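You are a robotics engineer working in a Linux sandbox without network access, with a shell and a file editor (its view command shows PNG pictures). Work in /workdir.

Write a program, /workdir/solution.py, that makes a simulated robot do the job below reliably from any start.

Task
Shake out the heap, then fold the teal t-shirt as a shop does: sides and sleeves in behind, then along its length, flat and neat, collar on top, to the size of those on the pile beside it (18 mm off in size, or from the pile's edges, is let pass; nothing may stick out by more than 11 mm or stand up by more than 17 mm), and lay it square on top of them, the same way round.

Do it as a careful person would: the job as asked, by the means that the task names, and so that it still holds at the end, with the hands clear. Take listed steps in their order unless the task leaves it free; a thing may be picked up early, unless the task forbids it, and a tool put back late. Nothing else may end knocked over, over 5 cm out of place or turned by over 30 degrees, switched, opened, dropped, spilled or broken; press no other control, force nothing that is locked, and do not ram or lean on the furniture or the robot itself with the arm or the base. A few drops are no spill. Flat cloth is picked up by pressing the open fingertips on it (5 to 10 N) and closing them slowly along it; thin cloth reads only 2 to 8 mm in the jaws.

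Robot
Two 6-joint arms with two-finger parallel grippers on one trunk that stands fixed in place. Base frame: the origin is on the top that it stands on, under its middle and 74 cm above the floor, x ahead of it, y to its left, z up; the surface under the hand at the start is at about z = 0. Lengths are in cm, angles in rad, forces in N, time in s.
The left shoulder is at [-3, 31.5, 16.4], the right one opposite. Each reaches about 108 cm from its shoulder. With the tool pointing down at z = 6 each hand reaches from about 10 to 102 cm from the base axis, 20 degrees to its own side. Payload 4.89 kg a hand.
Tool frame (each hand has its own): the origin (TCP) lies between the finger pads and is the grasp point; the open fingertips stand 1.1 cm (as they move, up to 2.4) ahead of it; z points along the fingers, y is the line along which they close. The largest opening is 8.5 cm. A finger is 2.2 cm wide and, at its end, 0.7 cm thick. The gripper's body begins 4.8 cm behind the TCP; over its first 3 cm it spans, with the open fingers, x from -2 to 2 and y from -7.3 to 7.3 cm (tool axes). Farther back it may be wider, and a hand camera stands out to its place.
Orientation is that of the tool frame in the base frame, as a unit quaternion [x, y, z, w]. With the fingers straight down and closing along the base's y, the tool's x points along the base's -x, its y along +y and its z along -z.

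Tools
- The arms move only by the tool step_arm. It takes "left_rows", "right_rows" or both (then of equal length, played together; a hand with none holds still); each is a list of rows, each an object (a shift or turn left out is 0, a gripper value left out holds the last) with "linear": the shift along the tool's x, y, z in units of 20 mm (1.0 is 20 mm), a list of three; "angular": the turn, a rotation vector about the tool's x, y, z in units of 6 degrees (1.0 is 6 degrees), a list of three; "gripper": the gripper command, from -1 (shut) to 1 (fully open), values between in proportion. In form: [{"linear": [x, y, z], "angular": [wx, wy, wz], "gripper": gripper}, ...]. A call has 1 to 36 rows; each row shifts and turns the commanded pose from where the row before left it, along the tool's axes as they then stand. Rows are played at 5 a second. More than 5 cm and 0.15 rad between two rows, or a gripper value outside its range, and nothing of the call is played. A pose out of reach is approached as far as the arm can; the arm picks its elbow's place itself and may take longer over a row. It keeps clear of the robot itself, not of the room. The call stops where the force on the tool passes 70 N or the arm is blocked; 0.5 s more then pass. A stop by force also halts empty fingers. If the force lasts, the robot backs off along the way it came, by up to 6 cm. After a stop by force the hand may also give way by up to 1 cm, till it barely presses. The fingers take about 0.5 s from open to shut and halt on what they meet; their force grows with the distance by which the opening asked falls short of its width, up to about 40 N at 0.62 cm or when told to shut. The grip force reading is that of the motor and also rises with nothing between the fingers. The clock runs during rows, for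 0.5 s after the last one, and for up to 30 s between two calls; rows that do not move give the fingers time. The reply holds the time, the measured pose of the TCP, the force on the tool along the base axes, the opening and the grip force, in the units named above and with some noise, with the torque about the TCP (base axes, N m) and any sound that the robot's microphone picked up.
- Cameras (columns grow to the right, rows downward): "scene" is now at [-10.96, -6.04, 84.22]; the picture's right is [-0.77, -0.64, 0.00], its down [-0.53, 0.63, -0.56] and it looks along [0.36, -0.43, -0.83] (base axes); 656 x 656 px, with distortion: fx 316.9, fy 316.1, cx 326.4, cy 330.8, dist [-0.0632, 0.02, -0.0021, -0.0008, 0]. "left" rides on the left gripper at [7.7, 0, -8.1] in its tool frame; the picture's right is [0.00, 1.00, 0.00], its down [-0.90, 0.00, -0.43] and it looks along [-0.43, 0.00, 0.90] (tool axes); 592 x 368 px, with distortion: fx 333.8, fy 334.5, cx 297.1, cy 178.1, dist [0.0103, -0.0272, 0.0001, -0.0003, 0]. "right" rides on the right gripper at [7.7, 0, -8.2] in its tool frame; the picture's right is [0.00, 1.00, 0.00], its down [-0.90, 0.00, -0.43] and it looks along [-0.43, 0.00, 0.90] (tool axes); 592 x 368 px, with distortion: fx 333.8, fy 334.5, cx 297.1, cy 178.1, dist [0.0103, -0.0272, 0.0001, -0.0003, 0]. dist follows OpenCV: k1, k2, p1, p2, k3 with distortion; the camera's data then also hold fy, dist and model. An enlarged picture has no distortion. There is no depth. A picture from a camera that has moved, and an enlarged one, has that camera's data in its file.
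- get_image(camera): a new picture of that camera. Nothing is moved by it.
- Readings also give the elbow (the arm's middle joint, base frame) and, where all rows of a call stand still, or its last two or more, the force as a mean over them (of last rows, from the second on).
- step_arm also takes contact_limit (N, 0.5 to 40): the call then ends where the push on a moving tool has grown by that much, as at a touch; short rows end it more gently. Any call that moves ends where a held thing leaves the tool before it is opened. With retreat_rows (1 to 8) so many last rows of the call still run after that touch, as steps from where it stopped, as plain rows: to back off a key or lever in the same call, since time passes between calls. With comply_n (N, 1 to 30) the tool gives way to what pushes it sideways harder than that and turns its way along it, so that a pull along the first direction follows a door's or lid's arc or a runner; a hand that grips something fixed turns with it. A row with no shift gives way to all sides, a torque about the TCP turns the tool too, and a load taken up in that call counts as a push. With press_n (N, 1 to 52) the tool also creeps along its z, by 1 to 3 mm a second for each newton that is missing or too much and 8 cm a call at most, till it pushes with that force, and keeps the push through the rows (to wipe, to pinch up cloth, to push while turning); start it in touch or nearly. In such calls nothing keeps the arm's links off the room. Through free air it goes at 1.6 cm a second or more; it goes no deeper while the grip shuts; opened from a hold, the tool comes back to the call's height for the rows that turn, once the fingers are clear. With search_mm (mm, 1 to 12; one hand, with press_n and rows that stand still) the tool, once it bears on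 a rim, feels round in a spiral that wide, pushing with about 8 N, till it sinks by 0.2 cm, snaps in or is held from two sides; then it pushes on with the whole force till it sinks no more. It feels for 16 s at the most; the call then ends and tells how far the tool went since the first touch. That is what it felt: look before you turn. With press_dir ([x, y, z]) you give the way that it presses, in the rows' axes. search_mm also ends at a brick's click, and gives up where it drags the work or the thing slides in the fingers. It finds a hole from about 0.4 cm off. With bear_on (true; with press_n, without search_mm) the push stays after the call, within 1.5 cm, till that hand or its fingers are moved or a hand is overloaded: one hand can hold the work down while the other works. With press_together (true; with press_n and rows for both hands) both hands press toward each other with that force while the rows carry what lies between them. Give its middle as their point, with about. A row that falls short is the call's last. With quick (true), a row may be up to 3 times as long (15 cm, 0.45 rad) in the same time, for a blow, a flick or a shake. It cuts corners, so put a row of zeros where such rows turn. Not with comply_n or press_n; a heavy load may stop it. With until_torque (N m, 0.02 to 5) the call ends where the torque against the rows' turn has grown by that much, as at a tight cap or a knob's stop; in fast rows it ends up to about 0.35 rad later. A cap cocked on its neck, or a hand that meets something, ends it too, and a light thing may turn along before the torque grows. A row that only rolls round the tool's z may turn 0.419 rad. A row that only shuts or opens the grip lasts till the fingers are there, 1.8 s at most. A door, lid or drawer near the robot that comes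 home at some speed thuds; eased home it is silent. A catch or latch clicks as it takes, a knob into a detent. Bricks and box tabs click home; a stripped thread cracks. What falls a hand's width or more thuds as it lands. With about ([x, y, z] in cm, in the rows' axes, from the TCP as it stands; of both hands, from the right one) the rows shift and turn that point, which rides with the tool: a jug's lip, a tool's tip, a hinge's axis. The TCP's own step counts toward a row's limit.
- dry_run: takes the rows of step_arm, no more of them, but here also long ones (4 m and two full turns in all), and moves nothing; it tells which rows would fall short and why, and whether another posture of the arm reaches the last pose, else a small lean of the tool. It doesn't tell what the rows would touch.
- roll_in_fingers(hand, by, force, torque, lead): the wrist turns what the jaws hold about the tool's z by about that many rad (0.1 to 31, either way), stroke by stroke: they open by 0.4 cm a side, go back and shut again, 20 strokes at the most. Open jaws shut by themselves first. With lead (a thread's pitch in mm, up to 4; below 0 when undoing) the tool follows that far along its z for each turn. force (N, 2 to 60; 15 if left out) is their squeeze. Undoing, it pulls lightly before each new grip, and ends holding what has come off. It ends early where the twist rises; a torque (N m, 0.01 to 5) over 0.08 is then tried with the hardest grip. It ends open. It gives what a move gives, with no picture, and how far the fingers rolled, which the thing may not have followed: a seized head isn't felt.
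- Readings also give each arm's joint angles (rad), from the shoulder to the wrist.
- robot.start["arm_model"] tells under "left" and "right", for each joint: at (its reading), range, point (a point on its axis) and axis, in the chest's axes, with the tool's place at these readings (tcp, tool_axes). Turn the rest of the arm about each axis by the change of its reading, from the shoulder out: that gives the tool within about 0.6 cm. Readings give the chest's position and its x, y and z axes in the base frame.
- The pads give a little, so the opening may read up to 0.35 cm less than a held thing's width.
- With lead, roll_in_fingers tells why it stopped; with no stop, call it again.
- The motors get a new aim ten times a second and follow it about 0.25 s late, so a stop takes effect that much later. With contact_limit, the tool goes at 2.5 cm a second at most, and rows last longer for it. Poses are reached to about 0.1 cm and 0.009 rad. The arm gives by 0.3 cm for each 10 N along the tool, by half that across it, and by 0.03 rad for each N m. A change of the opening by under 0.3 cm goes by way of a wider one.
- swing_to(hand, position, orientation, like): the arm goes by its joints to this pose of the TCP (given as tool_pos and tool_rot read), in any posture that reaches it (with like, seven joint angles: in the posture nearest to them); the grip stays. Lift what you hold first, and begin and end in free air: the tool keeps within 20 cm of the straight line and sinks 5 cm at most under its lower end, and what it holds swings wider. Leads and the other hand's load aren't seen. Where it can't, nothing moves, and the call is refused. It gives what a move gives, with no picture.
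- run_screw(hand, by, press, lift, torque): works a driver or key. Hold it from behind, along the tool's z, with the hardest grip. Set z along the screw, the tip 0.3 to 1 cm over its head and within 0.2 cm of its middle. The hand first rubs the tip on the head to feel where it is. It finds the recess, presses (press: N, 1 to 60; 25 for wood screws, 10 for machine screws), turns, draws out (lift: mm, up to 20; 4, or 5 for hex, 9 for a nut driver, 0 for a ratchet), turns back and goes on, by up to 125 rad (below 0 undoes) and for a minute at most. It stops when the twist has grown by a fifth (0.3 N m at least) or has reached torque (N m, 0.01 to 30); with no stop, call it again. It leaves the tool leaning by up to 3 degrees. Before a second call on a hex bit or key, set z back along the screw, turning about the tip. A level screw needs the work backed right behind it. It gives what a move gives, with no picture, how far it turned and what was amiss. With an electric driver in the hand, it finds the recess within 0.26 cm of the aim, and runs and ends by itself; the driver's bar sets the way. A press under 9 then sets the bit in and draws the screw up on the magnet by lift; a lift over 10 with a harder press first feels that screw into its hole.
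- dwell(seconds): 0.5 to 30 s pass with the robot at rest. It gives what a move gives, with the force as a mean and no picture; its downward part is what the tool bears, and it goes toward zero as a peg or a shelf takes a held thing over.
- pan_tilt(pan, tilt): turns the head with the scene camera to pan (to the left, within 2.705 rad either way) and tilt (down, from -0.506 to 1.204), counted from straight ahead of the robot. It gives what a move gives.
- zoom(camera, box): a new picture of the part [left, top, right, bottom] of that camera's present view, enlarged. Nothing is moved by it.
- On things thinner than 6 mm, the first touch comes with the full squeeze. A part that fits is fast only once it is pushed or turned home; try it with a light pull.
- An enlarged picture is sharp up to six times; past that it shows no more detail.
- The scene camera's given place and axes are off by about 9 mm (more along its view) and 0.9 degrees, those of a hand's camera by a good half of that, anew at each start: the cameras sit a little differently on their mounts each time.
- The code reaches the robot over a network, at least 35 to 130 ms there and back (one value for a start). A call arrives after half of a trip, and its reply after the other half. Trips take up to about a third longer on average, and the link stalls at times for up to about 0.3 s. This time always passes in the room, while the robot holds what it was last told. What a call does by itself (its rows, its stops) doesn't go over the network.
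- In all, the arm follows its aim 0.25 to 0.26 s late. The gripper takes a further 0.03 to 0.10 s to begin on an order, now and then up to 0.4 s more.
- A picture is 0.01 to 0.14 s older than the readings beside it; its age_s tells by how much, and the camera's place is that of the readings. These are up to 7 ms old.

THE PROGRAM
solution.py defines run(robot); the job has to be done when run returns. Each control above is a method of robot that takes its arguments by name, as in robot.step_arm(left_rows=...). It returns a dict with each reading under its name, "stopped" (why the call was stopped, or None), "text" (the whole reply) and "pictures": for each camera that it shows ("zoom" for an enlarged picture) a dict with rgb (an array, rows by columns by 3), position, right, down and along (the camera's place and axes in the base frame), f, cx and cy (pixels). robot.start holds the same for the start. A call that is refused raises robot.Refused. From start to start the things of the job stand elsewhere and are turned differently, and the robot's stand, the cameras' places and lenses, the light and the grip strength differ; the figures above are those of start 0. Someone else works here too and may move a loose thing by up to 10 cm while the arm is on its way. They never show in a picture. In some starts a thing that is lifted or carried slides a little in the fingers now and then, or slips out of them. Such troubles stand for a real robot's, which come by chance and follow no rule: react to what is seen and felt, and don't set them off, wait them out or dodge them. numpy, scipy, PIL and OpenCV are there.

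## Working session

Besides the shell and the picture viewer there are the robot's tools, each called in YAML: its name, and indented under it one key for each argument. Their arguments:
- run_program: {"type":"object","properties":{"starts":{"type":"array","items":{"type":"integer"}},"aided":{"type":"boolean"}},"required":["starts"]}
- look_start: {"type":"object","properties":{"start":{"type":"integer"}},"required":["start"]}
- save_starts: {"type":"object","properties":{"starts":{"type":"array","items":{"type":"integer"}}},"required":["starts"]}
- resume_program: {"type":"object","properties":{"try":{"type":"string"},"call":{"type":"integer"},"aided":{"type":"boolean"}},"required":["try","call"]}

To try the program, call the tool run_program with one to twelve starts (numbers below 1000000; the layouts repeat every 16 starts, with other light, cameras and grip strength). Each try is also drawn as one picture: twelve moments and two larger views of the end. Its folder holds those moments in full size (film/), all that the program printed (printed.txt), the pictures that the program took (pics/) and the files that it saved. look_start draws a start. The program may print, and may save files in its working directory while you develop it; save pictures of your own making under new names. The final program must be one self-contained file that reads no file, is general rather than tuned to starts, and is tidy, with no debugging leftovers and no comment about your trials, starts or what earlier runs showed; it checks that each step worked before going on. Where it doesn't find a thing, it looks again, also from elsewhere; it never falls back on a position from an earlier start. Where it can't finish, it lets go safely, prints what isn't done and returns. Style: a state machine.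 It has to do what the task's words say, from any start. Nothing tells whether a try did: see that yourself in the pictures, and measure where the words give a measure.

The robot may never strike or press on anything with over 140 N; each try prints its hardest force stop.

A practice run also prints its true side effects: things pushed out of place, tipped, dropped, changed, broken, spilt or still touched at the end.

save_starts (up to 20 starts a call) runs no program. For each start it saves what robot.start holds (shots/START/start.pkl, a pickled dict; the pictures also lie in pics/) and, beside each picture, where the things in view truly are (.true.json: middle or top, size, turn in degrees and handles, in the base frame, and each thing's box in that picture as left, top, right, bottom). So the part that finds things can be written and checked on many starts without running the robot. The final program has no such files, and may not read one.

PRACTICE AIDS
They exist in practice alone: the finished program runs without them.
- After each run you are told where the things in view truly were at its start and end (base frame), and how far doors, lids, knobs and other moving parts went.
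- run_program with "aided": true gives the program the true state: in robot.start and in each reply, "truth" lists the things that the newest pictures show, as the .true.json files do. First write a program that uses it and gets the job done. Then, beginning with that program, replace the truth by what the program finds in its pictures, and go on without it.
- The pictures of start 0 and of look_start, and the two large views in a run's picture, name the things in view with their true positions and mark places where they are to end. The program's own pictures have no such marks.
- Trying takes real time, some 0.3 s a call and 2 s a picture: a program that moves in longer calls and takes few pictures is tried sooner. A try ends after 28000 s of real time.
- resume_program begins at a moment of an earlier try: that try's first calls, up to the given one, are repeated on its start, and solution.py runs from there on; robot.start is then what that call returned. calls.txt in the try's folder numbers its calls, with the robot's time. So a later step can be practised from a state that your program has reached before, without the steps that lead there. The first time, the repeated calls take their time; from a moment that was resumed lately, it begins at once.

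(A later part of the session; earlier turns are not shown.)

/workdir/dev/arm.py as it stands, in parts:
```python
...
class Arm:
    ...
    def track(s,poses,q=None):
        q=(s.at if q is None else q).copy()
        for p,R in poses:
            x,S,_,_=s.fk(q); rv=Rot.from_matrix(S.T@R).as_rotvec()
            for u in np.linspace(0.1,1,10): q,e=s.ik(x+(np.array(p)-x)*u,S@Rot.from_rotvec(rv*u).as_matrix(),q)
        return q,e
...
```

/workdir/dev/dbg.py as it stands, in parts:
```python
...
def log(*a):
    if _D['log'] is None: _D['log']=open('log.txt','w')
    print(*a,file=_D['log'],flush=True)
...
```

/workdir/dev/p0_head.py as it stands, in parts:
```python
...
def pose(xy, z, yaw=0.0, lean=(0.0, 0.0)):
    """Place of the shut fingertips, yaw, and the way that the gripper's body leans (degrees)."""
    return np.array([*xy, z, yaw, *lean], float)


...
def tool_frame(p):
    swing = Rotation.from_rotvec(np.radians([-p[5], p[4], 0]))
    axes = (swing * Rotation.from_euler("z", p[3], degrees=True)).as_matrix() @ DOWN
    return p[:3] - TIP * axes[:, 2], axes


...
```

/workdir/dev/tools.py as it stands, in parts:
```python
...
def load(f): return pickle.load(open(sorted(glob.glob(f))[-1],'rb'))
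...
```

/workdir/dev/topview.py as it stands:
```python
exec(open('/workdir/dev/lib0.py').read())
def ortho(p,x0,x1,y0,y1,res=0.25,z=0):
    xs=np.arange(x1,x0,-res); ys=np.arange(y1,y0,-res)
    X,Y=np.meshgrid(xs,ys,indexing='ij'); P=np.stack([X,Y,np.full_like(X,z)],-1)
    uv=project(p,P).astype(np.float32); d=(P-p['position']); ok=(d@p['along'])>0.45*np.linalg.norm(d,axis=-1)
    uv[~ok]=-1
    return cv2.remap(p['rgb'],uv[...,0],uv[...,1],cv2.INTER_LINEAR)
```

```bash
cd /workdir; cat dev/unfold.py
```

```text
TABLE=Plan(2,70,-48,48,0.25)
PARK={h:(np.array([44,SIDE[h]*40,42.]),down(0)) for h in HANDS}
def GG(hs,v): return {k:x for h in hs for k,x in G(h,v).items()}
def park(b): b.fast(**PARK).go(quick=True)
def overview(b,name):
    return Sight(TABLE,b.pic('scene',name,box=[130,150,530,480]))
def aim(b,h,S,xy):
    "the shift that brings the outline near xy onto what the hand's camera sees"
    plan=Plan(xy[0]-13,xy[0]+13,xy[1]-13,xy[1]+13,0.15); N=Sight(plan,b.pic(h,'aim'),0.5)
    pts=S.edge[np.linalg.norm(S.edge-xy,axis=1)<7.5]
    if N.area<5 or len(pts)<10: return np.zeros(2)
    D=Plan(-4,4.01,-4,4.01,0.2).xy.reshape(-1,2); P=pts[::2]+D[:,None]
    c=np.minimum(abs(plan.at(N.sd,P)),1.2).mean(1)+0.01*np.linalg.norm(D,axis=1)
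    log('  aim',h,D[c.argmin()],'%.2f'%c.min()); return D[c.argmin()]
def pinch(b,spots,S=None,width=5.0,force=7,z=2.7):
    "spots: hand -> (xy, yaw)"
    b.fast(**{h:([*xy,16],down(a)) for h,(xy,a) in spots.items()},**GG(spots,8.5)).go(quick=True)
    at={h:xy+(aim(b,h,S,xy) if S is not None else 0) for h,(xy,a) in spots.items()}
    b.to(**{h:[*at[h],6] for h in spots},**GG(spots,width)).to(**{h:[*at[h],z] for h in spots},step=2).go(); b.show('above')
    b.to(**{h:(None,None) for h in spots},n=2)
    b.to(**GG(spots,(width,1.2)),n=4).to(**GG(spots,0),n=1).go(press_n=force); b.show('pinched')
    b.to(**{h:b.cmd[h][0]+[0,0,1.0] for h in spots},**GG(spots,0)).to(**GG(spots,0),n=1).go(); b.show('shut')
def let_go(b,hs,away):
    b.to(**GG(hs,5.5),n=2).to(**{h:b.cmd[h][0]+np.r_[away[h],7] for h in hs}).fast(**{h:b.cmd[h][0]+[0,0,14] for h in hs})
def shake(b,hs,amp=14,times=2):
    p={h:b.cmd[h][0].copy() for h in hs}
    for k in range(times):
        b.to(**{h:p[h]-[0,0,amp] for h in hs},step=15).to(n=1).to(**p,step=15).to(n=1)
def lift_one(b,h,xy,out,S,z=2.7):
    s=SIDE[h]; yaw=jaw_yaw(out,0)
    pinch(b,{h:(xy,yaw)},S,5.5,z=z)
    b.to(**{h:b.cmd[h][0]+[0,0,9]}).fast(**{h:([38,-s*6,74],Rx(-55*s)@DOWN)})
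    shake(b,[h]); b.to(n=1).go(quick=True); b.show('hang')
    pic=b.pic('scene','hang',box=[150,0,510,400]); P=onplane(pic,pix(teal(pic['rgb'])),38,0); L=float(np.clip(74-P[:,2].min(),25,64)); log('length %.1f'%L)
    y0=min(L/2+3,27)
    b.fast(**{h:([34,-s*y0,L+1],Rx(-55*s)@DOWN)})
    b.to(**{h:([36,s*(L+3-y0),4],down(0))},step=9,turn=0.3); let_go(b,[h],{h:[0,s*1.5]})
    b.fast(**PARK).go(quick=True); b.show('laid')
def lift_two(b,A,B,S,span,drop,way):
    "A, B: (xy, outward direction)"
    if A[0][1]<B[0][1]: A,B=B,A
    line=A[0]-B[0]; rot=90-np.degrees(np.arctan2(line[1],line[0])); spots={}; hold={}
    for h,(xy,out) in (('left',A),('right',B)):
        y=jaw_yaw(out,-SIDE[h]*45-rot); spots[h]=(xy,y); hold[h]=90*round((y+rot)/90)
    log('pair',spots,hold,'span %.1f drop %.1f way %d'%(span,drop,way))
    pinch(b,spots,S)
    H=min(drop+14,60)
    def both(x,w,z,pitch=0): return {h:([x,SIDE[h]*w/2,z],Ry(-pitch)@down(hold[h])) for h in HANDS}
    b.to(**{h:b.cmd[h][0]+[0,0,9] for h in HANDS}).fast(**both(36,span-7,H)).go(quick=True); b.show('up')
    b.to(**both(36,span+5,H),step=0.5).go(contact_limit=2.5); b.sync(); b.show('taut')
    w=b.pos('left')[1]-b.pos('right')[1]-1.0; log('width %.1f'%w)
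    b.to(**both(36,w,H)); shake(b,HANDS,12); b.to(n=1).go(quick=True); b.show('shaken')
    b.pic('scene','spread',box=[130,20,530,420])
    if way>0: x1=min(15+drop,57); x0=x1-drop-3; p0,p1=-25,10
    else: x1=max(54-drop,11); x0=x1+drop+3; p0,p1=15,0
    b.to(**both(x0,w,drop+2,p0),step=8,turn=0.3).to(n=1).to(**both(x1,w,3.4,p1),step=6,turn=0.3).go(quick=True); b.show('down')
    b.pic('scene','down',box=[130,150,530,480])
    let_go(b,HANDS,{h:[way*1.0,SIDE[h]*1.0] for h in HANDS}); b.fast(**PARK).go(quick=True); b.show('laid')
def tip_of(S,d):
    t=S.outline@d; tip=S.outline[t>t.max()-0.4].mean(0); P=S.plan.xy[S.mask]
    out=unit(tip-P[np.linalg.norm(P-tip,axis=1)<6].mean(0)); return tip-1.3*out,out
def handles():
    cuff=unit(HALF[2]-HALF[3]); axis=unit(HALF[3]-HALF[4]); H={}
    for name,m in (('L',np.array([-1,1])),('R',np.array([1,1]))):
        H['hem'+name]=((HALF[0]+[-1.9,-23])*m,np.array([0,-1.]))
        H['side'+name]=((HALF[0]+[0,-21])*m,np.array([1.,0])*m)
        H['cuff'+name]=((HALF[3]+2.0*cuff-[0,23])*m,axis*m)
    return H
HANDLES=handles()
PAIRS=[('hemL','hemR'),('cuffL','cuffR'),('sideL','cuffL'),('sideR','cuffR')]
def handle(S,q,name):
    "where a handle lies and its outward direction, or None if it is covered or not on the outline"
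    uv,out=HANDLES[name]; w,d=place(q,np.array([uv,uv-1.0*out,uv-4*out])); o=unit(w[0]-w[1])
    a,c,_=layers(q,w[[0,2]]); other=c if d[0]>0 else a
    at_fold=abs(d[0])<7
    if not at_fold and other.min()<0.5: return None
    if at_fold:
        n=np.array([np.cos(q[3]),np.sin(q[3])]); t=np.array([-n[1],n[0]]); t*=np.sign(t@(w[0]-S.centre))
        xy,o=tip_of(S,t); return (xy,o) if np.linalg.norm(xy-w[0])<9 else None
    near=S.outline[np.linalg.norm(S.outline-w[0],axis=1)<6.5]
    if len(near)<8: return None
    corner=place(q,PATTERN[np.linalg.norm(PATTERN-uv,axis=1).argmin()][None])[0][0]
    bis=unit(o+unit(corner-w[0])); seen=near[(near@bis).argmax()]
    return w[0]+seen-corner-1.3*o,o
def unfold(b,first):
    singles=0; last=None
    for turn_ in range(6):
        if first is not None:
            h,xy,out=first; first=None; lift_one(b,h,xy,out,None,3.2); singles=1; last=h; continue
        S=overview(b,'over'); c,q=fit_shirt(S)[0]; flat=place(q,PATTERN)[1].min()>-1.5
        log('FIT %.2f'%c,q,'area %d'%S.area,'flat',flat,'planet',S.planet is not None)
        if c<0.12 and flat and S.planet is None and last=='hem': return S,q
        pick=None
        if c<0.55:
            for pair in PAIRS:
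                got=[handle(S,q,n) for n in pair]
                if all(g is not None for g in got): pick=pair; break
        if pick:
            u,v=(HANDLES[n][0] for n in pick); t=unit(v-u); drop=abs((PATTERN-u)@[-t[1],t[0]]).max()-2.5
            way=1; span=np.linalg.norm(v-u)-(0 if pick[0]=='hemL' else 5)
            if pick[0]=='hemL':
                mid=(got[0][0]+got[1][0])/2; A,B=sorted([g[0] for g in got],key=lambda p:-p[1]); t=unit(A-B)
                way=-1 if (S.centre-mid)@[t[1],-t[0]]>0 else 1
                if S.planet is not None: way=-way
            log('PICK',pick); lift_two(b,*got,S,span,drop,way); singles=0; last='hem' if pick[0]=='hemL' else None
        elif singles>=2:
            A,B=tip_of(S,np.array([0,1.])),tip_of(S,np.array([0,-1.]))
            lift_two(b,A,B,S,np.linalg.norm(A[0]-B[0])-1,34,1); singles=0; last=None
        else:
            h=OTHER[last] if last in HANDS else 'left'
            lift_one(b,h,*tip_of(S,np.array([0,SIDE[h]*1.])),S); singles+=1; last=h
    return None,None
```

```bash
cd /workdir; cat dev/mock.py dev/m8.py dev/arm.py dev/tools.py dev/mont.py; ls shots | head -30; ls runs/007_start13 | head -80 | tr '\n' ' '
```

```text
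# dry check of a program against a kinematic stand-in that replays saved pictures
import sys, os, pickle, glob, numpy as np
from scipy.spatial.transform import Rotation as Rot
class Mock:
    class Refused(Exception): pass
    def __init__(s,start,pics,truth=None):
        s.start=dict(start); s.o={k:v for k,v in start.items() if k not in('pictures','arm_model')}; s.pics=pics
        if truth: s.start['truth']=truth
        s.P={h:(np.array(start[h+'_tool_pos']),Rot.from_quat(start[h+'_tool_rot']).as_matrix()) for h in('left','right')}; s.trace=[]
    def out(s):
        for h,(p,R) in s.P.items(): s.o[h+'_tool_pos']=p.round(2).tolist(); s.o[h+'_tool_rot']=Rot.from_matrix(R).as_quat().tolist()
        return dict(s.o,pictures={})
    def step_arm(s,left_rows=None,right_rows=None,quick=False,**k):
        n=len(left_rows or right_rows); assert 1<=n<=36
        for i in range(n):
            for h,rows in(('left',left_rows),('right',right_rows)):
                if not rows: continue
                assert len(rows)==n; r=rows[i]; l=np.array(r.get('linear',[0,0,0]))*2; a=np.array(r.get('angular',[0,0,0]))*np.radians(6)
                assert np.linalg.norm(l)<=5*(3 if quick else 1)+1e-6 and np.linalg.norm(a)<=.15*(3 if quick else 1)+1e-6,(l,a,quick)
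                if 'gripper' in r: assert -1<=r['gripper']<=1; s.o[h+'_opening']=max(0.4,(r['gripper']+1)*4.25); s.o[h+'_grip_force']=25
                p,R=s.P[h]; s.P[h]=(p+R@l,R@Rot.from_rotvec(a).as_matrix())
            s.trace.append(dict(s.P))
        s.o['time_s']=round(s.o['time_s']+n*.2+.7,1); return s.out()
    def pan_tilt(s,**k): return s.out()
    dwell=pan_tilt
    def get_image(s,camera): return dict(s.out(),pictures={camera:s.pics(camera,None)})
    def zoom(s,camera,box): return dict(s.out(),pictures={'zoom':s.pics(camera,box)})
import os; os.makedirs('/tmp/mk',exist_ok=True); os.chdir('/tmp/mk')
exec(open('/workdir/dev/mock.py').read()); exec(open('/workdir/solution.py').read())
ld=lambda f:pickle.load(open('/workdir/runs/008_start13/'+f+'.pkl','rb'))
seq=[ld(f) for f in('01_flat','09_side1','17_side2','25_len','25_len')]; st=dict(seq[0]['read'],text='',stopped=None); k=[-1]
def pics(cam,box):
    if box==[130,150,530,480]: k[0]+=1
    if k[0]==9 and cam=='scene':
        p=dict(seq[4]); r=Rot.from_euler('z',0,degrees=True).as_matrix()
        for n in('right','down','along'): p[n]=r@p[n]
        p['position']=r@(np.array(p['position'])-[43,2,0])+[46,-14,0]; return p
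    return seq[max(k[0],0)] if cam=='scene' else dict(ld('02_aim'),rgb=np.zeros((368,592,3),np.uint8))
M=Mock(st,pics); M.o['truth']=[{'name':'folded orange t','centre':[17.6,-60.3,3],'yaw':-82}]
exec(open('/workdir/dev/arm.py').read(),G:={})
_out=M.out; Q={'left':G['L'].at.copy(),'right':G['Rr'].at.copy()}; done=[0]
def out():
    for T in M.trace[done[0]:]:
        for A in(G['L'],G['Rr']):
            Q[A.h],e=A.track([T[A.h]],Q[A.h])
            if e>0.3: log('IK',A.h,T[A.h][0],Q[A.h],e)
    done[0]=len(M.trace)
    for h in Q: M.o[h+'_joint angles']=list(np.insert(Q[h],2,0))
    return _out()
M.out=out
_P=iter([[17.6,-60.3,8],[42,-27,0],[42,-27,0],[17.6,-60.3,8]])
def pile_now(a): return np.array(next(_P),float)
try: run(M)
finally: print(open('log.txt').read())
exec(open('/workdir/dev/topview.py').read())
S0=pickle.load(open('/workdir/shots/0/start.pkl','rb'))
CH=np.array([0,0,16.4]); IDX=[0,1,3,4,5,6]
class Arm:
    def __init__(s,h,S=S0):
        m=S['arm_model'][h]; s.h=h
        s.at=np.array(m['at'])[IDX]; s.rng=np.array(m['range'])[IDX]; s.pt=np.array(m['point'])[IDX]+CH; s.ax=np.array(m['axis'])[IDX]
        s.ax/=np.linalg.norm(s.ax,axis=1)[:,None]
        s.tcp=np.array(m['tcp'])+CH; s.R=np.array(m['tool_axes']).T
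    def fk(s,q):
        R=np.eye(3); t=np.zeros(3); P=[];A=[]
        for i in range(6):
            P.append(R@s.pt[i]+t); A.append(R@s.ax[i])
            r=Rot.from_rotvec(s.ax[i]*(q[i]-s.at[i])).as_matrix()
            t=t+R@(s.pt[i]-r@s.pt[i]); R=R@r
        return R@s.tcp+t,R@s.R,np.array(P),np.array(A)
    def ik(s,p,R,q=None,n=60):
        q=(s.at if q is None else q).copy()
        for _ in range(n):
            x,S,P,A=s.fk(q); e=np.r_[p-x,30*Rot.from_matrix(R@S.T).as_rotvec()]
            if np.linalg.norm(e)<0.02: break
            J=np.vstack([np.cross(A,x-P).T,30*A.T])
            d=J.T@np.linalg.solve(J@J.T+4*np.eye(6),e); q=np.clip(q+d*min(1,0.3/abs(d).max()),s.rng[:,0],s.rng[:,1])
        return q,np.linalg.norm(e)
    def track(s,poses,q=None):
        q=(s.at if q is None else q).copy()
        for p,R in poses:
            x,S,_,_=s.fk(q); rv=Rot.from_matrix(S.T@R).as_rotvec()
            for u in np.linspace(0.1,1,10): q,e=s.ik(x+(np.array(p)-x)*u,S@Rot.from_rotvec(rv*u).as_matrix(),q)
        return q,e
    def rep(s,p,R,q=None):
        q,e=s.track([(p,R)],q); x,S,P,A=s.fk(q)
        print(s.h,np.array(p,float),'err %.1f'%e,'q',q,'elbow',P[2].round(0),'w1',P[3].round(0),'w2',P[4].round(0),'w3',P[5].round(0))
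        return q
L,Rr=Arm('left'),Arm('right')
exec(open('/workdir/dev/lib1.py').read())
import glob, sys
sys.path.insert(0,'/workdir/dev')
from mont import mont
def load(f): return pickle.load(open(sorted(glob.glob(f))[-1],'rb'))
def orthov(p,x0,x1,y0,y1,res=0.1,z=0.4,grid=5,gain=1.3):
    xs=np.arange(x1,x0,-res); ys=np.arange(y1,y0,-res)
    X,Y=np.meshgrid(xs,ys,indexing='ij'); P=np.stack([X,Y,np.full_like(X,z)],-1)
    uv=project(p,P).astype(np.float32); d=(P-p['position']); uv[(d@p['along'])<0.45*np.linalg.norm(d,axis=-1)]=-1
    im=cv2.remap(p['rgb'],uv[...,0],uv[...,1],cv2.INTER_CUBIC)[...,::-1]
    im=np.clip(255*(im/255.)**(1/gain),0,255).astype(np.uint8).copy()
    if grid:
        ov=im.copy()
        for x in range(int(np.ceil(x0/grid))*grid,int(x1)+1,grid):
            r=int(round((x1-x)/res)); cv2.line(ov,(0,r),(5000,r),(255,255,255),1); cv2.putText(im,str(x),(2,r-2),0,0.4,(0,255,255),1); cv2.putText(ov,str(x),(2,r-2),0,0.4,(0,255,255),1)
        for y in range(int(np.ceil(y0/grid))*grid,int(y1)+1,grid):
            c=int(round((y1-y)/res)); cv2.line(ov,(c,0),(c,5000),(255,255,255),1); cv2.putText(im,str(y),(c+2,im.shape[0]-4),0,0.4,(0,255,255),1); cv2.putText(ov,str(y),(c+2,im.shape[0]-4),0,0.4,(0,255,255),1)
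        im=cv2.addWeighted(im,0.75,ov,0.25,0)
    return im
exec(open('/workdir/dev/shape.py').read())
def draw(S,q=None,marks=(),scale=2,text=''):
    P=S.plan; im=np.clip(255*(S.rgb[...,::-1]/255.)**(1/1.3),0,255).astype(np.uint8)
    im=cv2.resize(im[::-1,::-1],None,fx=scale,fy=scale); H,W=im.shape[:2]
    px=lambda xy:(int(W-((xy[1]-P.o[1])/P.res+.5)*scale),int(H-((xy[0]-P.o[0])/P.res+.5)*scale))
    for e in S.edge[::3]: cv2.circle(im,px(e),0,(255,255,255),-1)
    if q is not None:
        w,d=place(q,resample(PATTERN,0.7))
        for a,k in zip(w,d): cv2.circle(im,px(a),1,(0,0,255) if k>0 else (255,0,255),-1)
    for m in marks: cv2.circle(im,px(m),5,(0,255,255),1)
    cv2.putText(im,text,(4,H-6),0,0.5,(0,255,255),1)
    return im
import sys, cv2, numpy as np, os
def mont(files,out,cols=3,W=600,H=None,gain=1.0,labels=None):
    ims=[]
    for k,f in enumerate(files):
        im=cv2.imread(f) if isinstance(f,str) else f
        if im is None: continue
        s=W/im.shape[1]
        if H: s=min(s,H/im.shape[0])
        im=cv2.resize(im,None,fx=s,fy=s,interpolation=cv2.INTER_AREA if s<1 else cv2.INTER_CUBIC)
        if gain!=1: im=np.clip(255*(im/255.)**(1/gain),0,255).astype(np.uint8)
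        lab=labels[k] if labels else (os.path.basename(f)[:-4] if isinstance(f,str) else str(k))
        cv2.putText(im,lab,(4,14),0,0.45,(0,255,255),1); ims.append(im)
    rows=[]
    for r in range(0,len(ims),cols):
        g=ims[r:r+cols]; h=max(i.shape[0] for i in g)
        row=np.zeros((h,W*min(cols,len(ims)),3),np.uint8)
        for k,i in enumerate(g): row[:i.shape[0],k*W:k*W+i.shape[1]]=i[:,:W]
        rows.append(row)
    cv2.imwrite(out,np.vstack(rows))
if __name__=='__main__':
    cols,W,gain=int(sys.argv[1]),int(sys.argv[2]),float(sys.argv[3])
    mont(sys.argv[4:],'/workdir/pics/m.png',cols,W,gain=gain)
0
1
10
11
12
13
14
15
2
3
4
5
6
7
8
9
01_start.pkl 01_start.png 02_hang.pkl 02_hang.png 03_over.pkl 03_over.png 04_aim.pkl 04_aim.png 05_hang.pkl 05_hang.png 06_over.pkl 06_over.png 07_aim.pkl 07_aim.png 08_aim.pkl 08_aim.png 09_spread.pkl 09_spread.png 10_down.pkl 10_down.png 11_over.pkl 11_over.png 12_aim.pkl 12_aim.png 13_aim.pkl 13_aim.png 14_spread.pkl 14_spread.png 15_down.pkl 15_down.png 16_over.pkl 16_over.png 17_aim.pkl 17_aim.png 18_aim.pkl 18_aim.png 19_spread.pkl 19_spread.png 20_down.pkl 20_down.png 21_over.pkl 21_over.png 22_aim.pkl 22_aim.png 23_aim.pkl 23_aim.png 24_spread.pkl 24_spread.png 25_down.pkl 25_down.png 26_cal_left_0.pkl 26_cal_left_0.png 27_cal_left_90.pkl 27_cal_left_90.png 28_cal_left_-90.pkl 28_cal_left_-90.png 29_cal_right_0.pkl 29_cal_right_0.png 30_cal_right_90.pkl 30_cal_right_90.png 31_cal_right_-90.pkl 31_cal_right_-90.png 32_mast.pkl 32_mast.png calls.txt film film.png log.txt pics printed.txt solution.py 
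```

```bash
cd /workdir; for s in 13 3 5 9; do echo == $s; grep -E "FIT|PICK|pair|length|width|!" runs/007_start$s/log.txt | cut -c1-200 | head -40; done; ls runs/017_start13 runs/016_start7 runs/013_start10 runs/012_start10 runs/005_start1* | tr '\n' ' '
```

```text
== 13
length 56.1
FIT 1.65 [ 47.04  -8.2    3.45  -2.83 -42.24] area 544 flat False planet False
length 61.7
FIT 1.47 [ 47.71   8.61   3.04  -3.23 -46.89] area 691 flat False planet False
pair {'left': (array([36.1 , 38.05]), np.float64(-6.598075267830765)), 'right': (array([ 36.51, -15.  ]), np.float64(-5.850323899950297))} {'left': 0, 'right': 0} span 52.0 drop 34.0 way 1
width 55.3
FIT 0.07 [ 49.1   -0.01   0.95  -3.12 -53.24] area 1087 flat False planet False
PICK ('cuffL', 'cuffR')
pair {'left': (array([49.81, 27.36]), np.float64(-8.320299845410332)), 'right': (array([ 24.79, -12.3 ]), np.float64(-13.863670543334806))} {'left': 0, 'right': 0} span 46.4 drop 33.5 way 1
width 49.2
FIT 0.10 [ 41.89  -0.57   4.66   3.08 -54.27] area 1321 flat False planet False
PICK ('hemL', 'hemR')
pair {'left': (array([21.7 , 15.79]), np.float64(-92.93662990723128)), 'right': (array([ 19.15, -15.17]), np.float64(87.0633700927686))} {'left': -90, 'right': 90} span 31.8 drop 43.5 way -1
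width 32.7
FIT 0.15 [ 31.51   1.4    4.72  -1.42 -17.41] area 1726 flat False planet False
PICK ('sideR', 'cuffR')
pair {'left': (array([ 10.49, -15.43]), np.float64(0.6516890050934592)), 'right': (array([ 43.67, -20.91]), np.float64(158.94625225898753))} {'left': -90, 'right': 90} span 29.9 drop 48.9 way 1
width 33.6
== 3
length 64.0
FIT 2.23 [ 55.96  17.08   5.44  -2.17 -45.99] area 388 flat False planet True
length 49.8
FIT 1.09 [ 46.78   4.86   1.52  -3.14 -47.44] area 691 flat False planet True
pair {'left': (array([34.4 , 28.39]), np.float64(6.774028605722492)), 'right': (array([ 31.43, -15.28]), np.float64(-13.687422950048926))} {'left': 0, 'right': 0} span 42.8 drop 34.0 way 1
width 45.2
FIT 0.35 [ 47.84   6.51   0.95   3.18 -52.5 ] area 1030 flat False planet False
PICK ('cuffL', 'cuffR')
pair {'left': (array([46.89, 28.58]), np.float64(3.0581712983147185)), 'right': (array([25.03, -7.04]), np.float64(-13.58656303403184))} {'left': 0, 'right': 0} span 46.4 drop 33.5 way 1
width 43.7
FIT 0.37 [ 42.1    4.2    4.63   3.14 -51.71] area 1127 flat False planet False
PICK ('hemL', 'hemR')
pair {'left': (array([22.14, 20.5 ]), np.float64(-94.62357115531502)), 'right': (array([19.7 , -8.96]), np.float64(85.37642884468505))} {'left': -90, 'right': 90} span 31.8 drop 43.5 way -1
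width 32.4
FIT 0.10 [ 31.46   1.64   4.73   1.43 -13.95] area 1691 flat False planet True
PICK ('sideL', 'cuffL')
pair {'left': (array([42.72, 25.63]), np.float64(-157.42252851732582)), 'right': (array([10.52, 17.48]), np.float64(0.8720347365683097))} {'left': -90, 'right': 90} span 29.9 drop 48.9 way 1
width 34.0
== 5
length 54.5
FIT 0.79 [27.49 -4.55  2.49  0.17 25.62] area 780 flat False planet False
length 57.6
FIT 0.82 [22.91  8.82  1.46 -0.07 22.79] area 791 flat False planet False
pair {'left': (array([36.58, 33.13]), np.float64(-12.202551229181523)), 'right': (array([ 37.89, -17.46]), np.float64(16.138564066336684))} {'left': 0, 'right': 0} span 49.6 drop 34.0 way 1
width 51.5
FIT 0.57 [ 53.3   -0.65   0.96  -3.08 -53.38] area 886 flat False planet False
length 55.0
FIT 1.01 [ 45.56   5.79   0.01  -3.13 -45.66] area 718 flat False planet True
length 56.0
FIT 0.89 [24.8  -6.23 -0.08 -0.09 25.36] area 720 flat False planet False
pair {'left': (array([34.35, 17.36]), np.float64(-12.430155056233232)), 'right': (array([ 37.41, -32.69]), np.float64(8.868921250398486))} {'left': 0, 'right': 0} span 49.1 drop 34.0 way 1
width 50.3
== 9
length 39.5
FIT 1.22 [28.93  4.91  2.83 -0.36 24.99] area 671 flat False planet False
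length 51.6
FIT 0.87 [ 47.05   4.51   3.19  -3.1  -47.21] area 689 flat False planet True
pair {'left': (array([39.52, 26.72]), np.float64(-27.75603864878005)), 'right': (array([ 40.61, -17.48]), np.float64(0.6743199335311516))} {'left': 0, 'right': 0} span 43.2 drop 34.0 way 1
width 45.0
FIT 0.09 [ 54.     0.92   3.06   3.08 -54.1 ] area 853 flat False planet True
length 51.8
FIT 0.50 [ 46.83   3.99   3.06  -3.22 -46.53] area 768 flat False planet True
length 56.2
FIT 1.16 [ 48.52  -4.91   3.14  -3.14 -48.51] area 656 flat False planet False
pair {'left': (array([43.81, 18.23]), np.float64(-25.758035478942446)), 'right': (array([ 38.88, -29.59]), np.float64(5.303401715760856))} {'left': 0, 'right': 0} span 47.1 drop 34.0 way 1
width 51.1
runs/005_start1: calls.txt film film.png pics printed.txt scene0.pkl scene0.png solution.py  runs/005_start10: calls.txt film film.png pics printed.txt scene0.pkl scene0.png solution.py  runs/005_start11: calls.txt film film.png pics printed.txt scene0.pkl scene0.png solution.py  runs/005_start13: calls.txt film film.png pics printed.txt scene0.pkl scene0.png solution.py  runs/012_start10: film film.png pics printed.txt solution.py  runs/013_start10: 001_truth_s.pkl 001_truth_s.png calls.txt film film.png log.txt pics printed.txt solution.py  runs/016_start7: 001_truth_r.pkl 001_truth_r.png 002_truth_r.pkl 002_truth_r.png calls.txt film film.png log.txt pics printed.txt solution.py  runs/017_start13: 001_flat_s.pkl 001_flat_s.png 002_aim_r.pkl 002_aim_r.png 003_aim_l.pkl 003_aim_l.png 004_side1_s.pkl 004_side1_s.png 005_o_s.pkl 005_o_s.png 006_aim_l.pkl 006_aim_l.png 007_aim_r.pkl 007_aim_r.png 008_side2_s.pkl 008_side2_s.png 009_o_s.pkl 009_o_s.png 010_aim_l.pkl 010_aim_l.png 011_aim_r.pkl 011_aim_r.png 012_len_s.pkl 012_len_s.png 013_pile_now_r.pkl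 013_pile_now_r.png 014_pile_now_r.pkl 014_pile_now_r.png 015_o_s.pkl 015_o_s.png 016_aim_l.pkl 016_aim_l.png 017_aim_r.pkl 017_aim_r.png 018_held_l.pkl 018_held_l.png 019_held_r.pkl 019_held_r.png 020_hang_s.pkl 020_hang_s.png 021_turned_s.pkl 021_turned_s.png 022_pile_now_r.pkl 022_pile_now_r.png 023_laid_r.pkl 023_laid_r.png 024_pile_now_r.pkl 024_pile_now_r.png calls.txt film film.png log.txt pics printed.txt solution.py 
```

```bash
cd /workdir; python3 dev/mont.py 4 440 1.3 runs/007_start13/{01_start,02_hang,03_over,05_hang,06_over,09_spread,11_over,14_spread,16_over,19_spread,20_down,21_over}.png; cp pics/m.png pics/m1.png; python3 dev/mont.py 4 440 1.3 runs/017_start13/{001_flat_s,004_side1_s,008_side2_s,012_len_s,013_pile_now_r,014_pile_now_r,015_o_s,016_aim_l,018_held_l,019_held_r,020_hang_s,023_laid_r}.png; cp pics/m.png pics/m2.png
```

```text
(no output)
```

View /workdir/pics/m1.png

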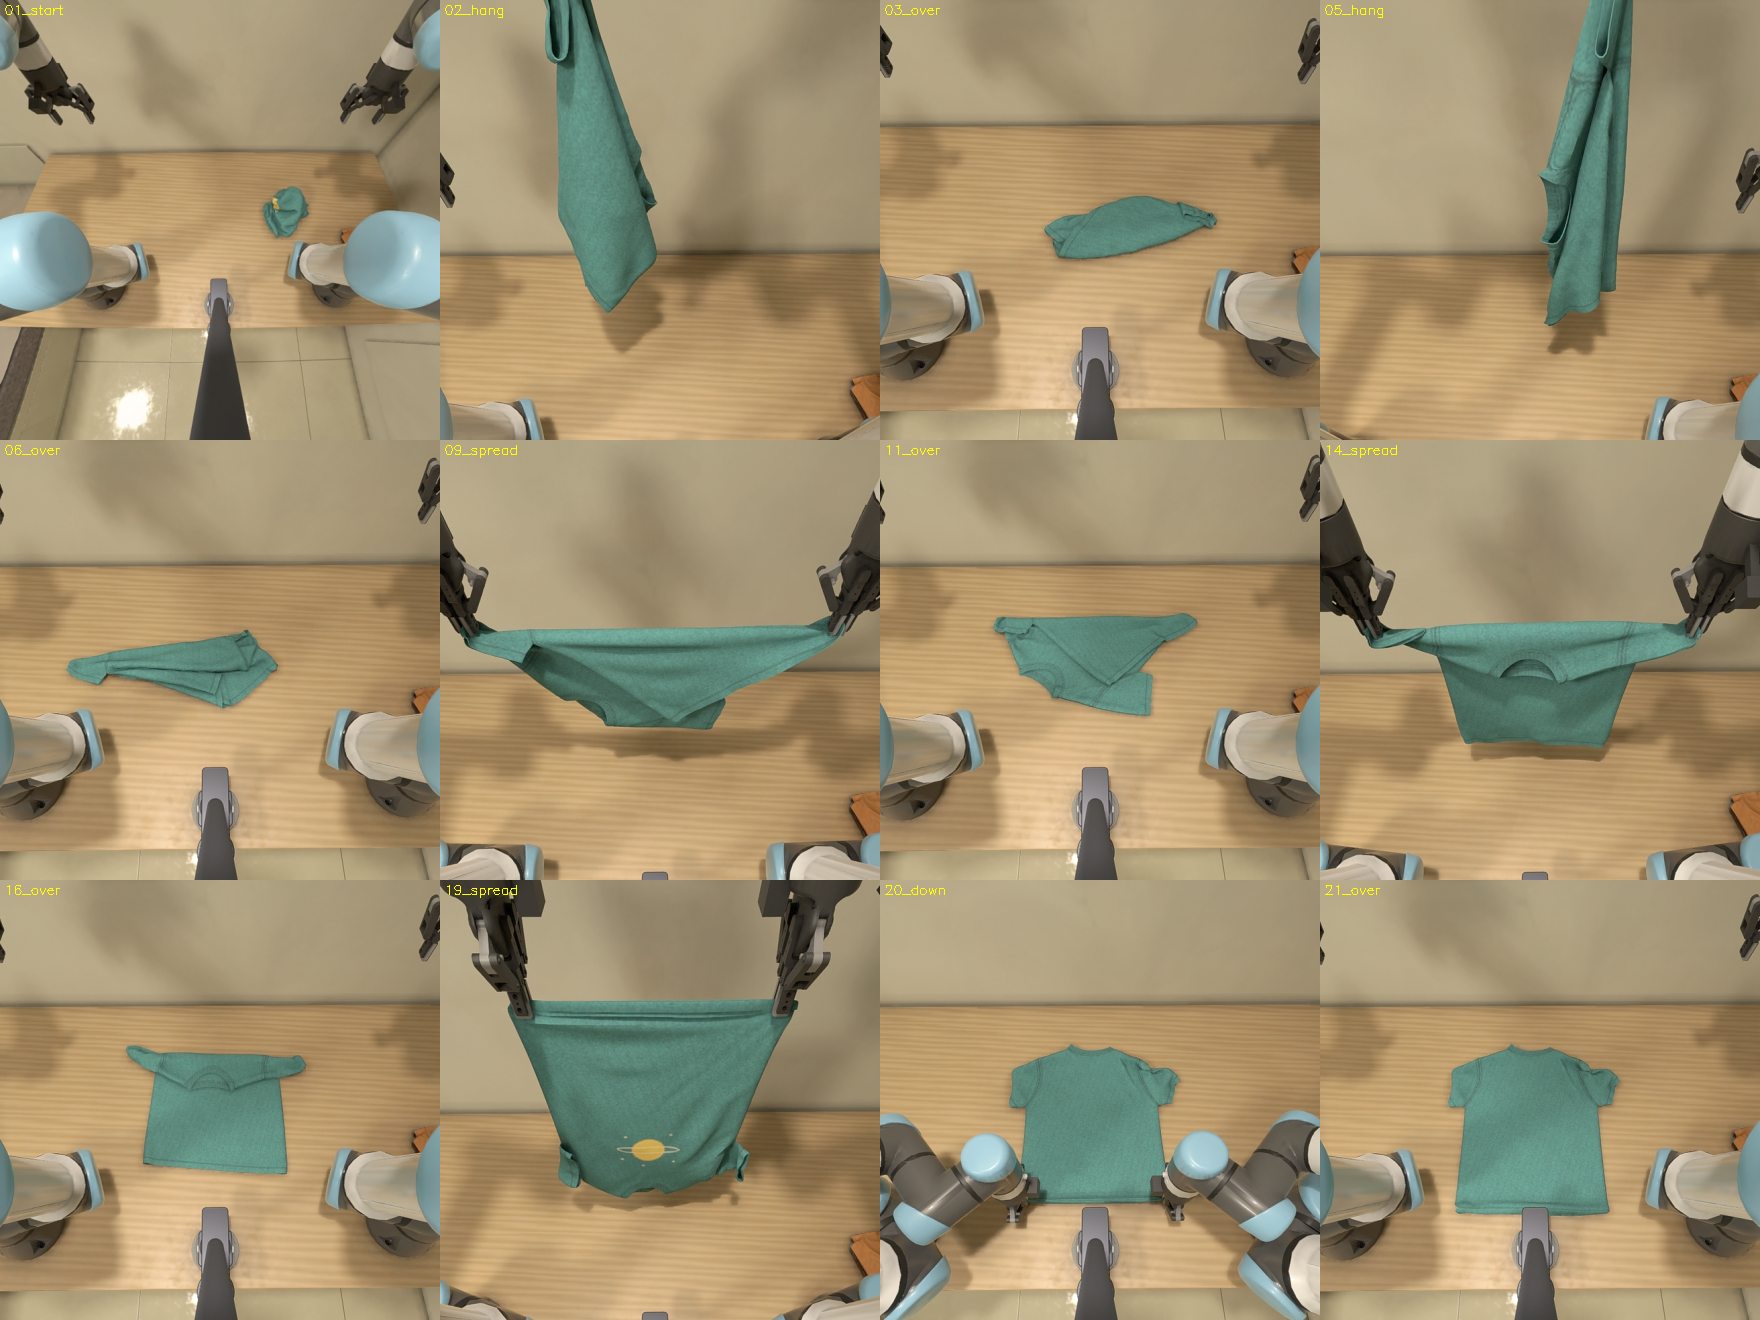

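View /workdir/pics/m2.png

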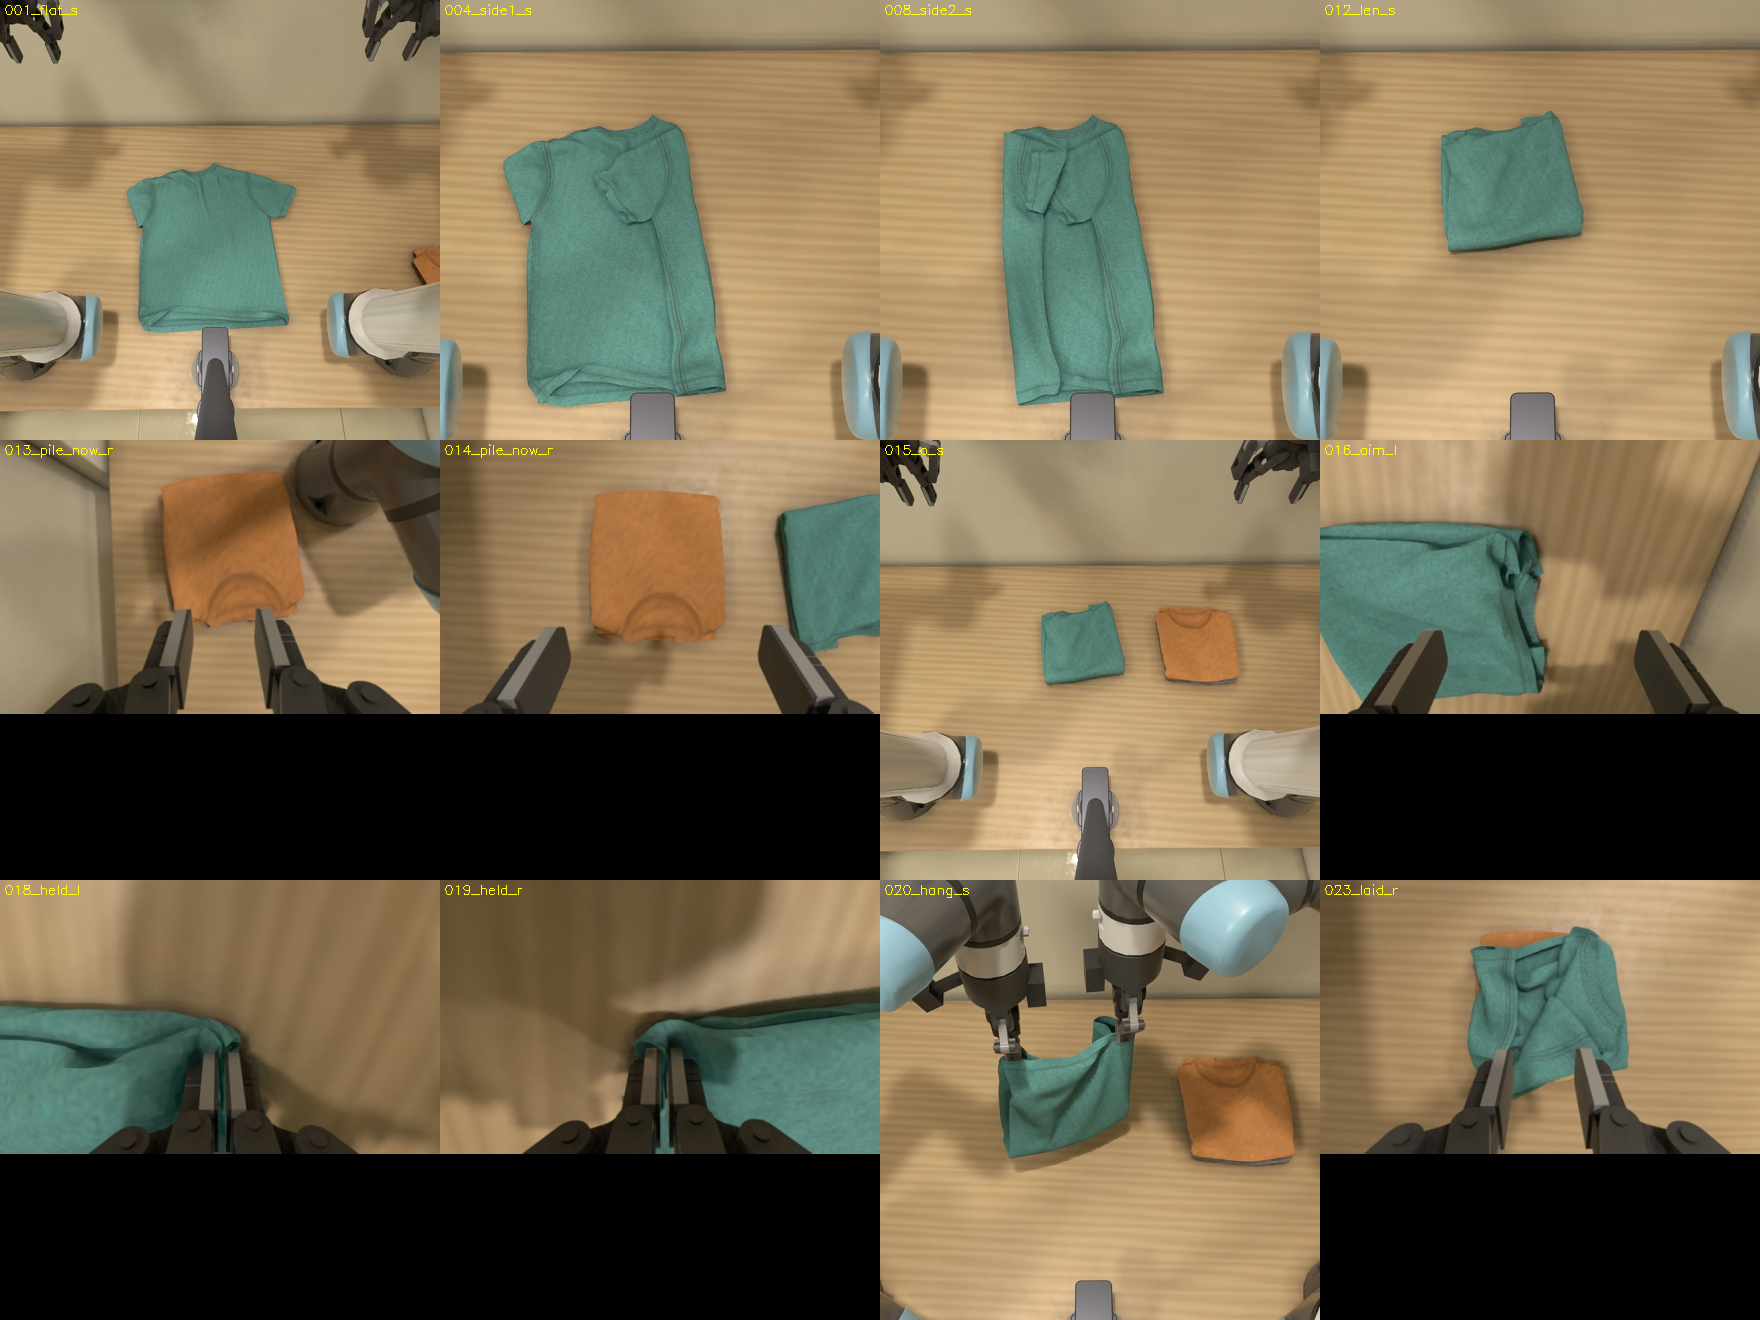

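```bash
cd /workdir; cat > /tmp/t1.py <<'E'
import numpy as np, pickle, glob, cv2
exec(open('/workdir/dev/p0_head.py').read())
G={}; exec(open('/workdir/dev/arm.py').read(),G)
np.set_printoptions(precision=2,suppress=True,linewidth=160)
for A,y in((G['L'],10),(G['Rr'],-10)):
    for yaw in(0,60,-60):
        q,e=A.track([tool_frame(pose((40,y),10,yaw))]); print(A.h,yaw,np.degrees(q),e.round(2))
S=pickle.load(open('shots/0/start.pkl','rb')); print(S['arm_model']['left']['point'][0],S['chest position'],{k:(type(v).__name__) for k,v in S['pictures']['scene'].items()})
import json
for k in range(16):
    T={}
    for f in glob.glob(f'shots/{k}/pics/*.true.json')+glob.glob(f'shots/{k}/*.true.json'):
        d=json.load(open(f)); d=d if isinstance(d,list) else d.get('things',d)
        for t in d: T[t['name']]=t
    print(k,[(n.split()[-2][:4],np.round(t.get('centre',t.get('top')),0)[:2].tolist(),t.get('yaw')) for n,t in T.items() if 'shirt' in n])
def chroma(rgb):
    im=cv2.GaussianBlur(rgb.astype(np.float32),(0,0),1)+2
    return np.log(im[...,0]/im[...,1]),np.log(im[...,2]/im[...,1])
for f in sorted(glob.glob('runs/017_start13/*.pkl'))[:22:2]:
    p=pickle.load(open(f,'rb')); lr,lb=chroma(p['rgb']); w=(lr>0.16)&(lr<0.42); t=lr<-0.35
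    print(f[-16:],'wood %.2f %.2f'%(np.median(lr[w]),np.median(lb[w])),'teal %.2f %.2f'%(np.median(lr[t]),np.median(lb[t])) if t.any() else '')
E
python3 /tmp/t1.py
```

```text
left 0 [ 26.58   3.28 121.26 124.54  90.    26.58] 0.0
left 60 [ 26.59   3.28 121.25 124.54  90.    86.59] 0.0
left -60 [ 26.57   3.29 121.25 124.54  90.   -33.42] 0.0
right 0 [ 26.59   3.28 121.27 124.54  90.    26.59] 0.0
right 60 [ 26.59   3.28 121.26 124.54  90.   -33.42] 0.0
right -60 [ 26.6    3.28 121.26 124.54  90.    86.59] 0.0
[6.0, 42.0, 0.0] [0.01, -0.01, 16.41] {'position': 'ndarray', 'right': 'ndarray', 'down': 'ndarray', 'along': 'ndarray', 'f': 'float', 'cx': 'float', 'cy': 'float', 'fy': 'float', 'dist': 'ndarray', 'model': 'str', 'age_s': 'float', 'rgb': 'ndarray'}
0 [('teal', [39.0, -40.0], None), ('oran', [21.0, -65.0], -93.0), ('grey', [22.0, -66.0], -95.0)]
1 [('teal', [31.0, -34.0], None), ('oran', [19.0, -63.0], -81.0), ('grey', [21.0, -63.0], -84.0)]
2 [('teal', [36.0, -34.0], None), ('oran', [18.0, -66.0], -76.0), ('grey', [19.0, -66.0], -79.0)]
3 [('teal', [34.0, -28.0], None), ('oran', [23.0, -64.0], -96.0), ('grey', [24.0, -65.0], -98.0)]
4 [('teal', [33.0, -47.0], None)]
5 [('teal', [32.0, -27.0], None)]
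6 [('teal', [29.0, -26.0], None), ('oran', [13.0, -64.0], -88.0)]
7 [('teal', [39.0, -38.0], None), ('oran', [16.0, -68.0], -74.0), ('grey', [17.0, -68.0], -77.0)]
8 [('teal', [37.0, -43.0], None), ('oran', [12.0, -66.0], -107.0), ('grey', [13.0, -67.0], -109.0)]
9 [('teal', [34.0, -28.0], None), ('oran', [23.0, -65.0], -85.0), ('grey', [24.0, -65.0], -87.0)]
10 [('teal', [26.0, 3.0], None)]
11 [('teal', [26.0, -0.0], None)]
12 [('teal', [37.0, -47.0], None), ('oran', [11.0, -76.0], -94.0)]
13 [('teal', [37.0, -28.0], None)]
14 [('teal', [28.0, -36.0], None)]
15 [('teal', [27.0, -38.0], None), ('oran', [18.0, -72.0], -89.0), ('grey', [19.0, -73.0], -91.0)]
3/001_flat_s.pkl wood 0.25 -0.45 teal -0.50 -0.13
13/003_aim_l.pkl wood 0.26 -0.46 teal -0.51 -0.13
rt13/005_o_s.pkl wood 0.25 -0.45 teal -0.50 -0.13
13/007_aim_r.pkl wood 0.24 -0.43 teal -0.52 -0.11
rt13/009_o_s.pkl wood 0.25 -0.45 teal -0.50 -0.13
13/011_aim_r.pkl wood 0.22 -0.38 teal -0.51 -0.10
3_pile_now_r.pkl wood 0.25 -0.42 
rt13/015_o_s.pkl wood 0.24 -0.44 teal -0.50 -0.14
13/017_aim_r.pkl wood 0.24 -0.43 teal -0.51 -0.11
3/019_held_r.pkl wood 0.27 -0.49 teal -0.51 -0.11
021_turned_s.pkl wood 0.25 -0.45 teal -0.48 -0.17
```

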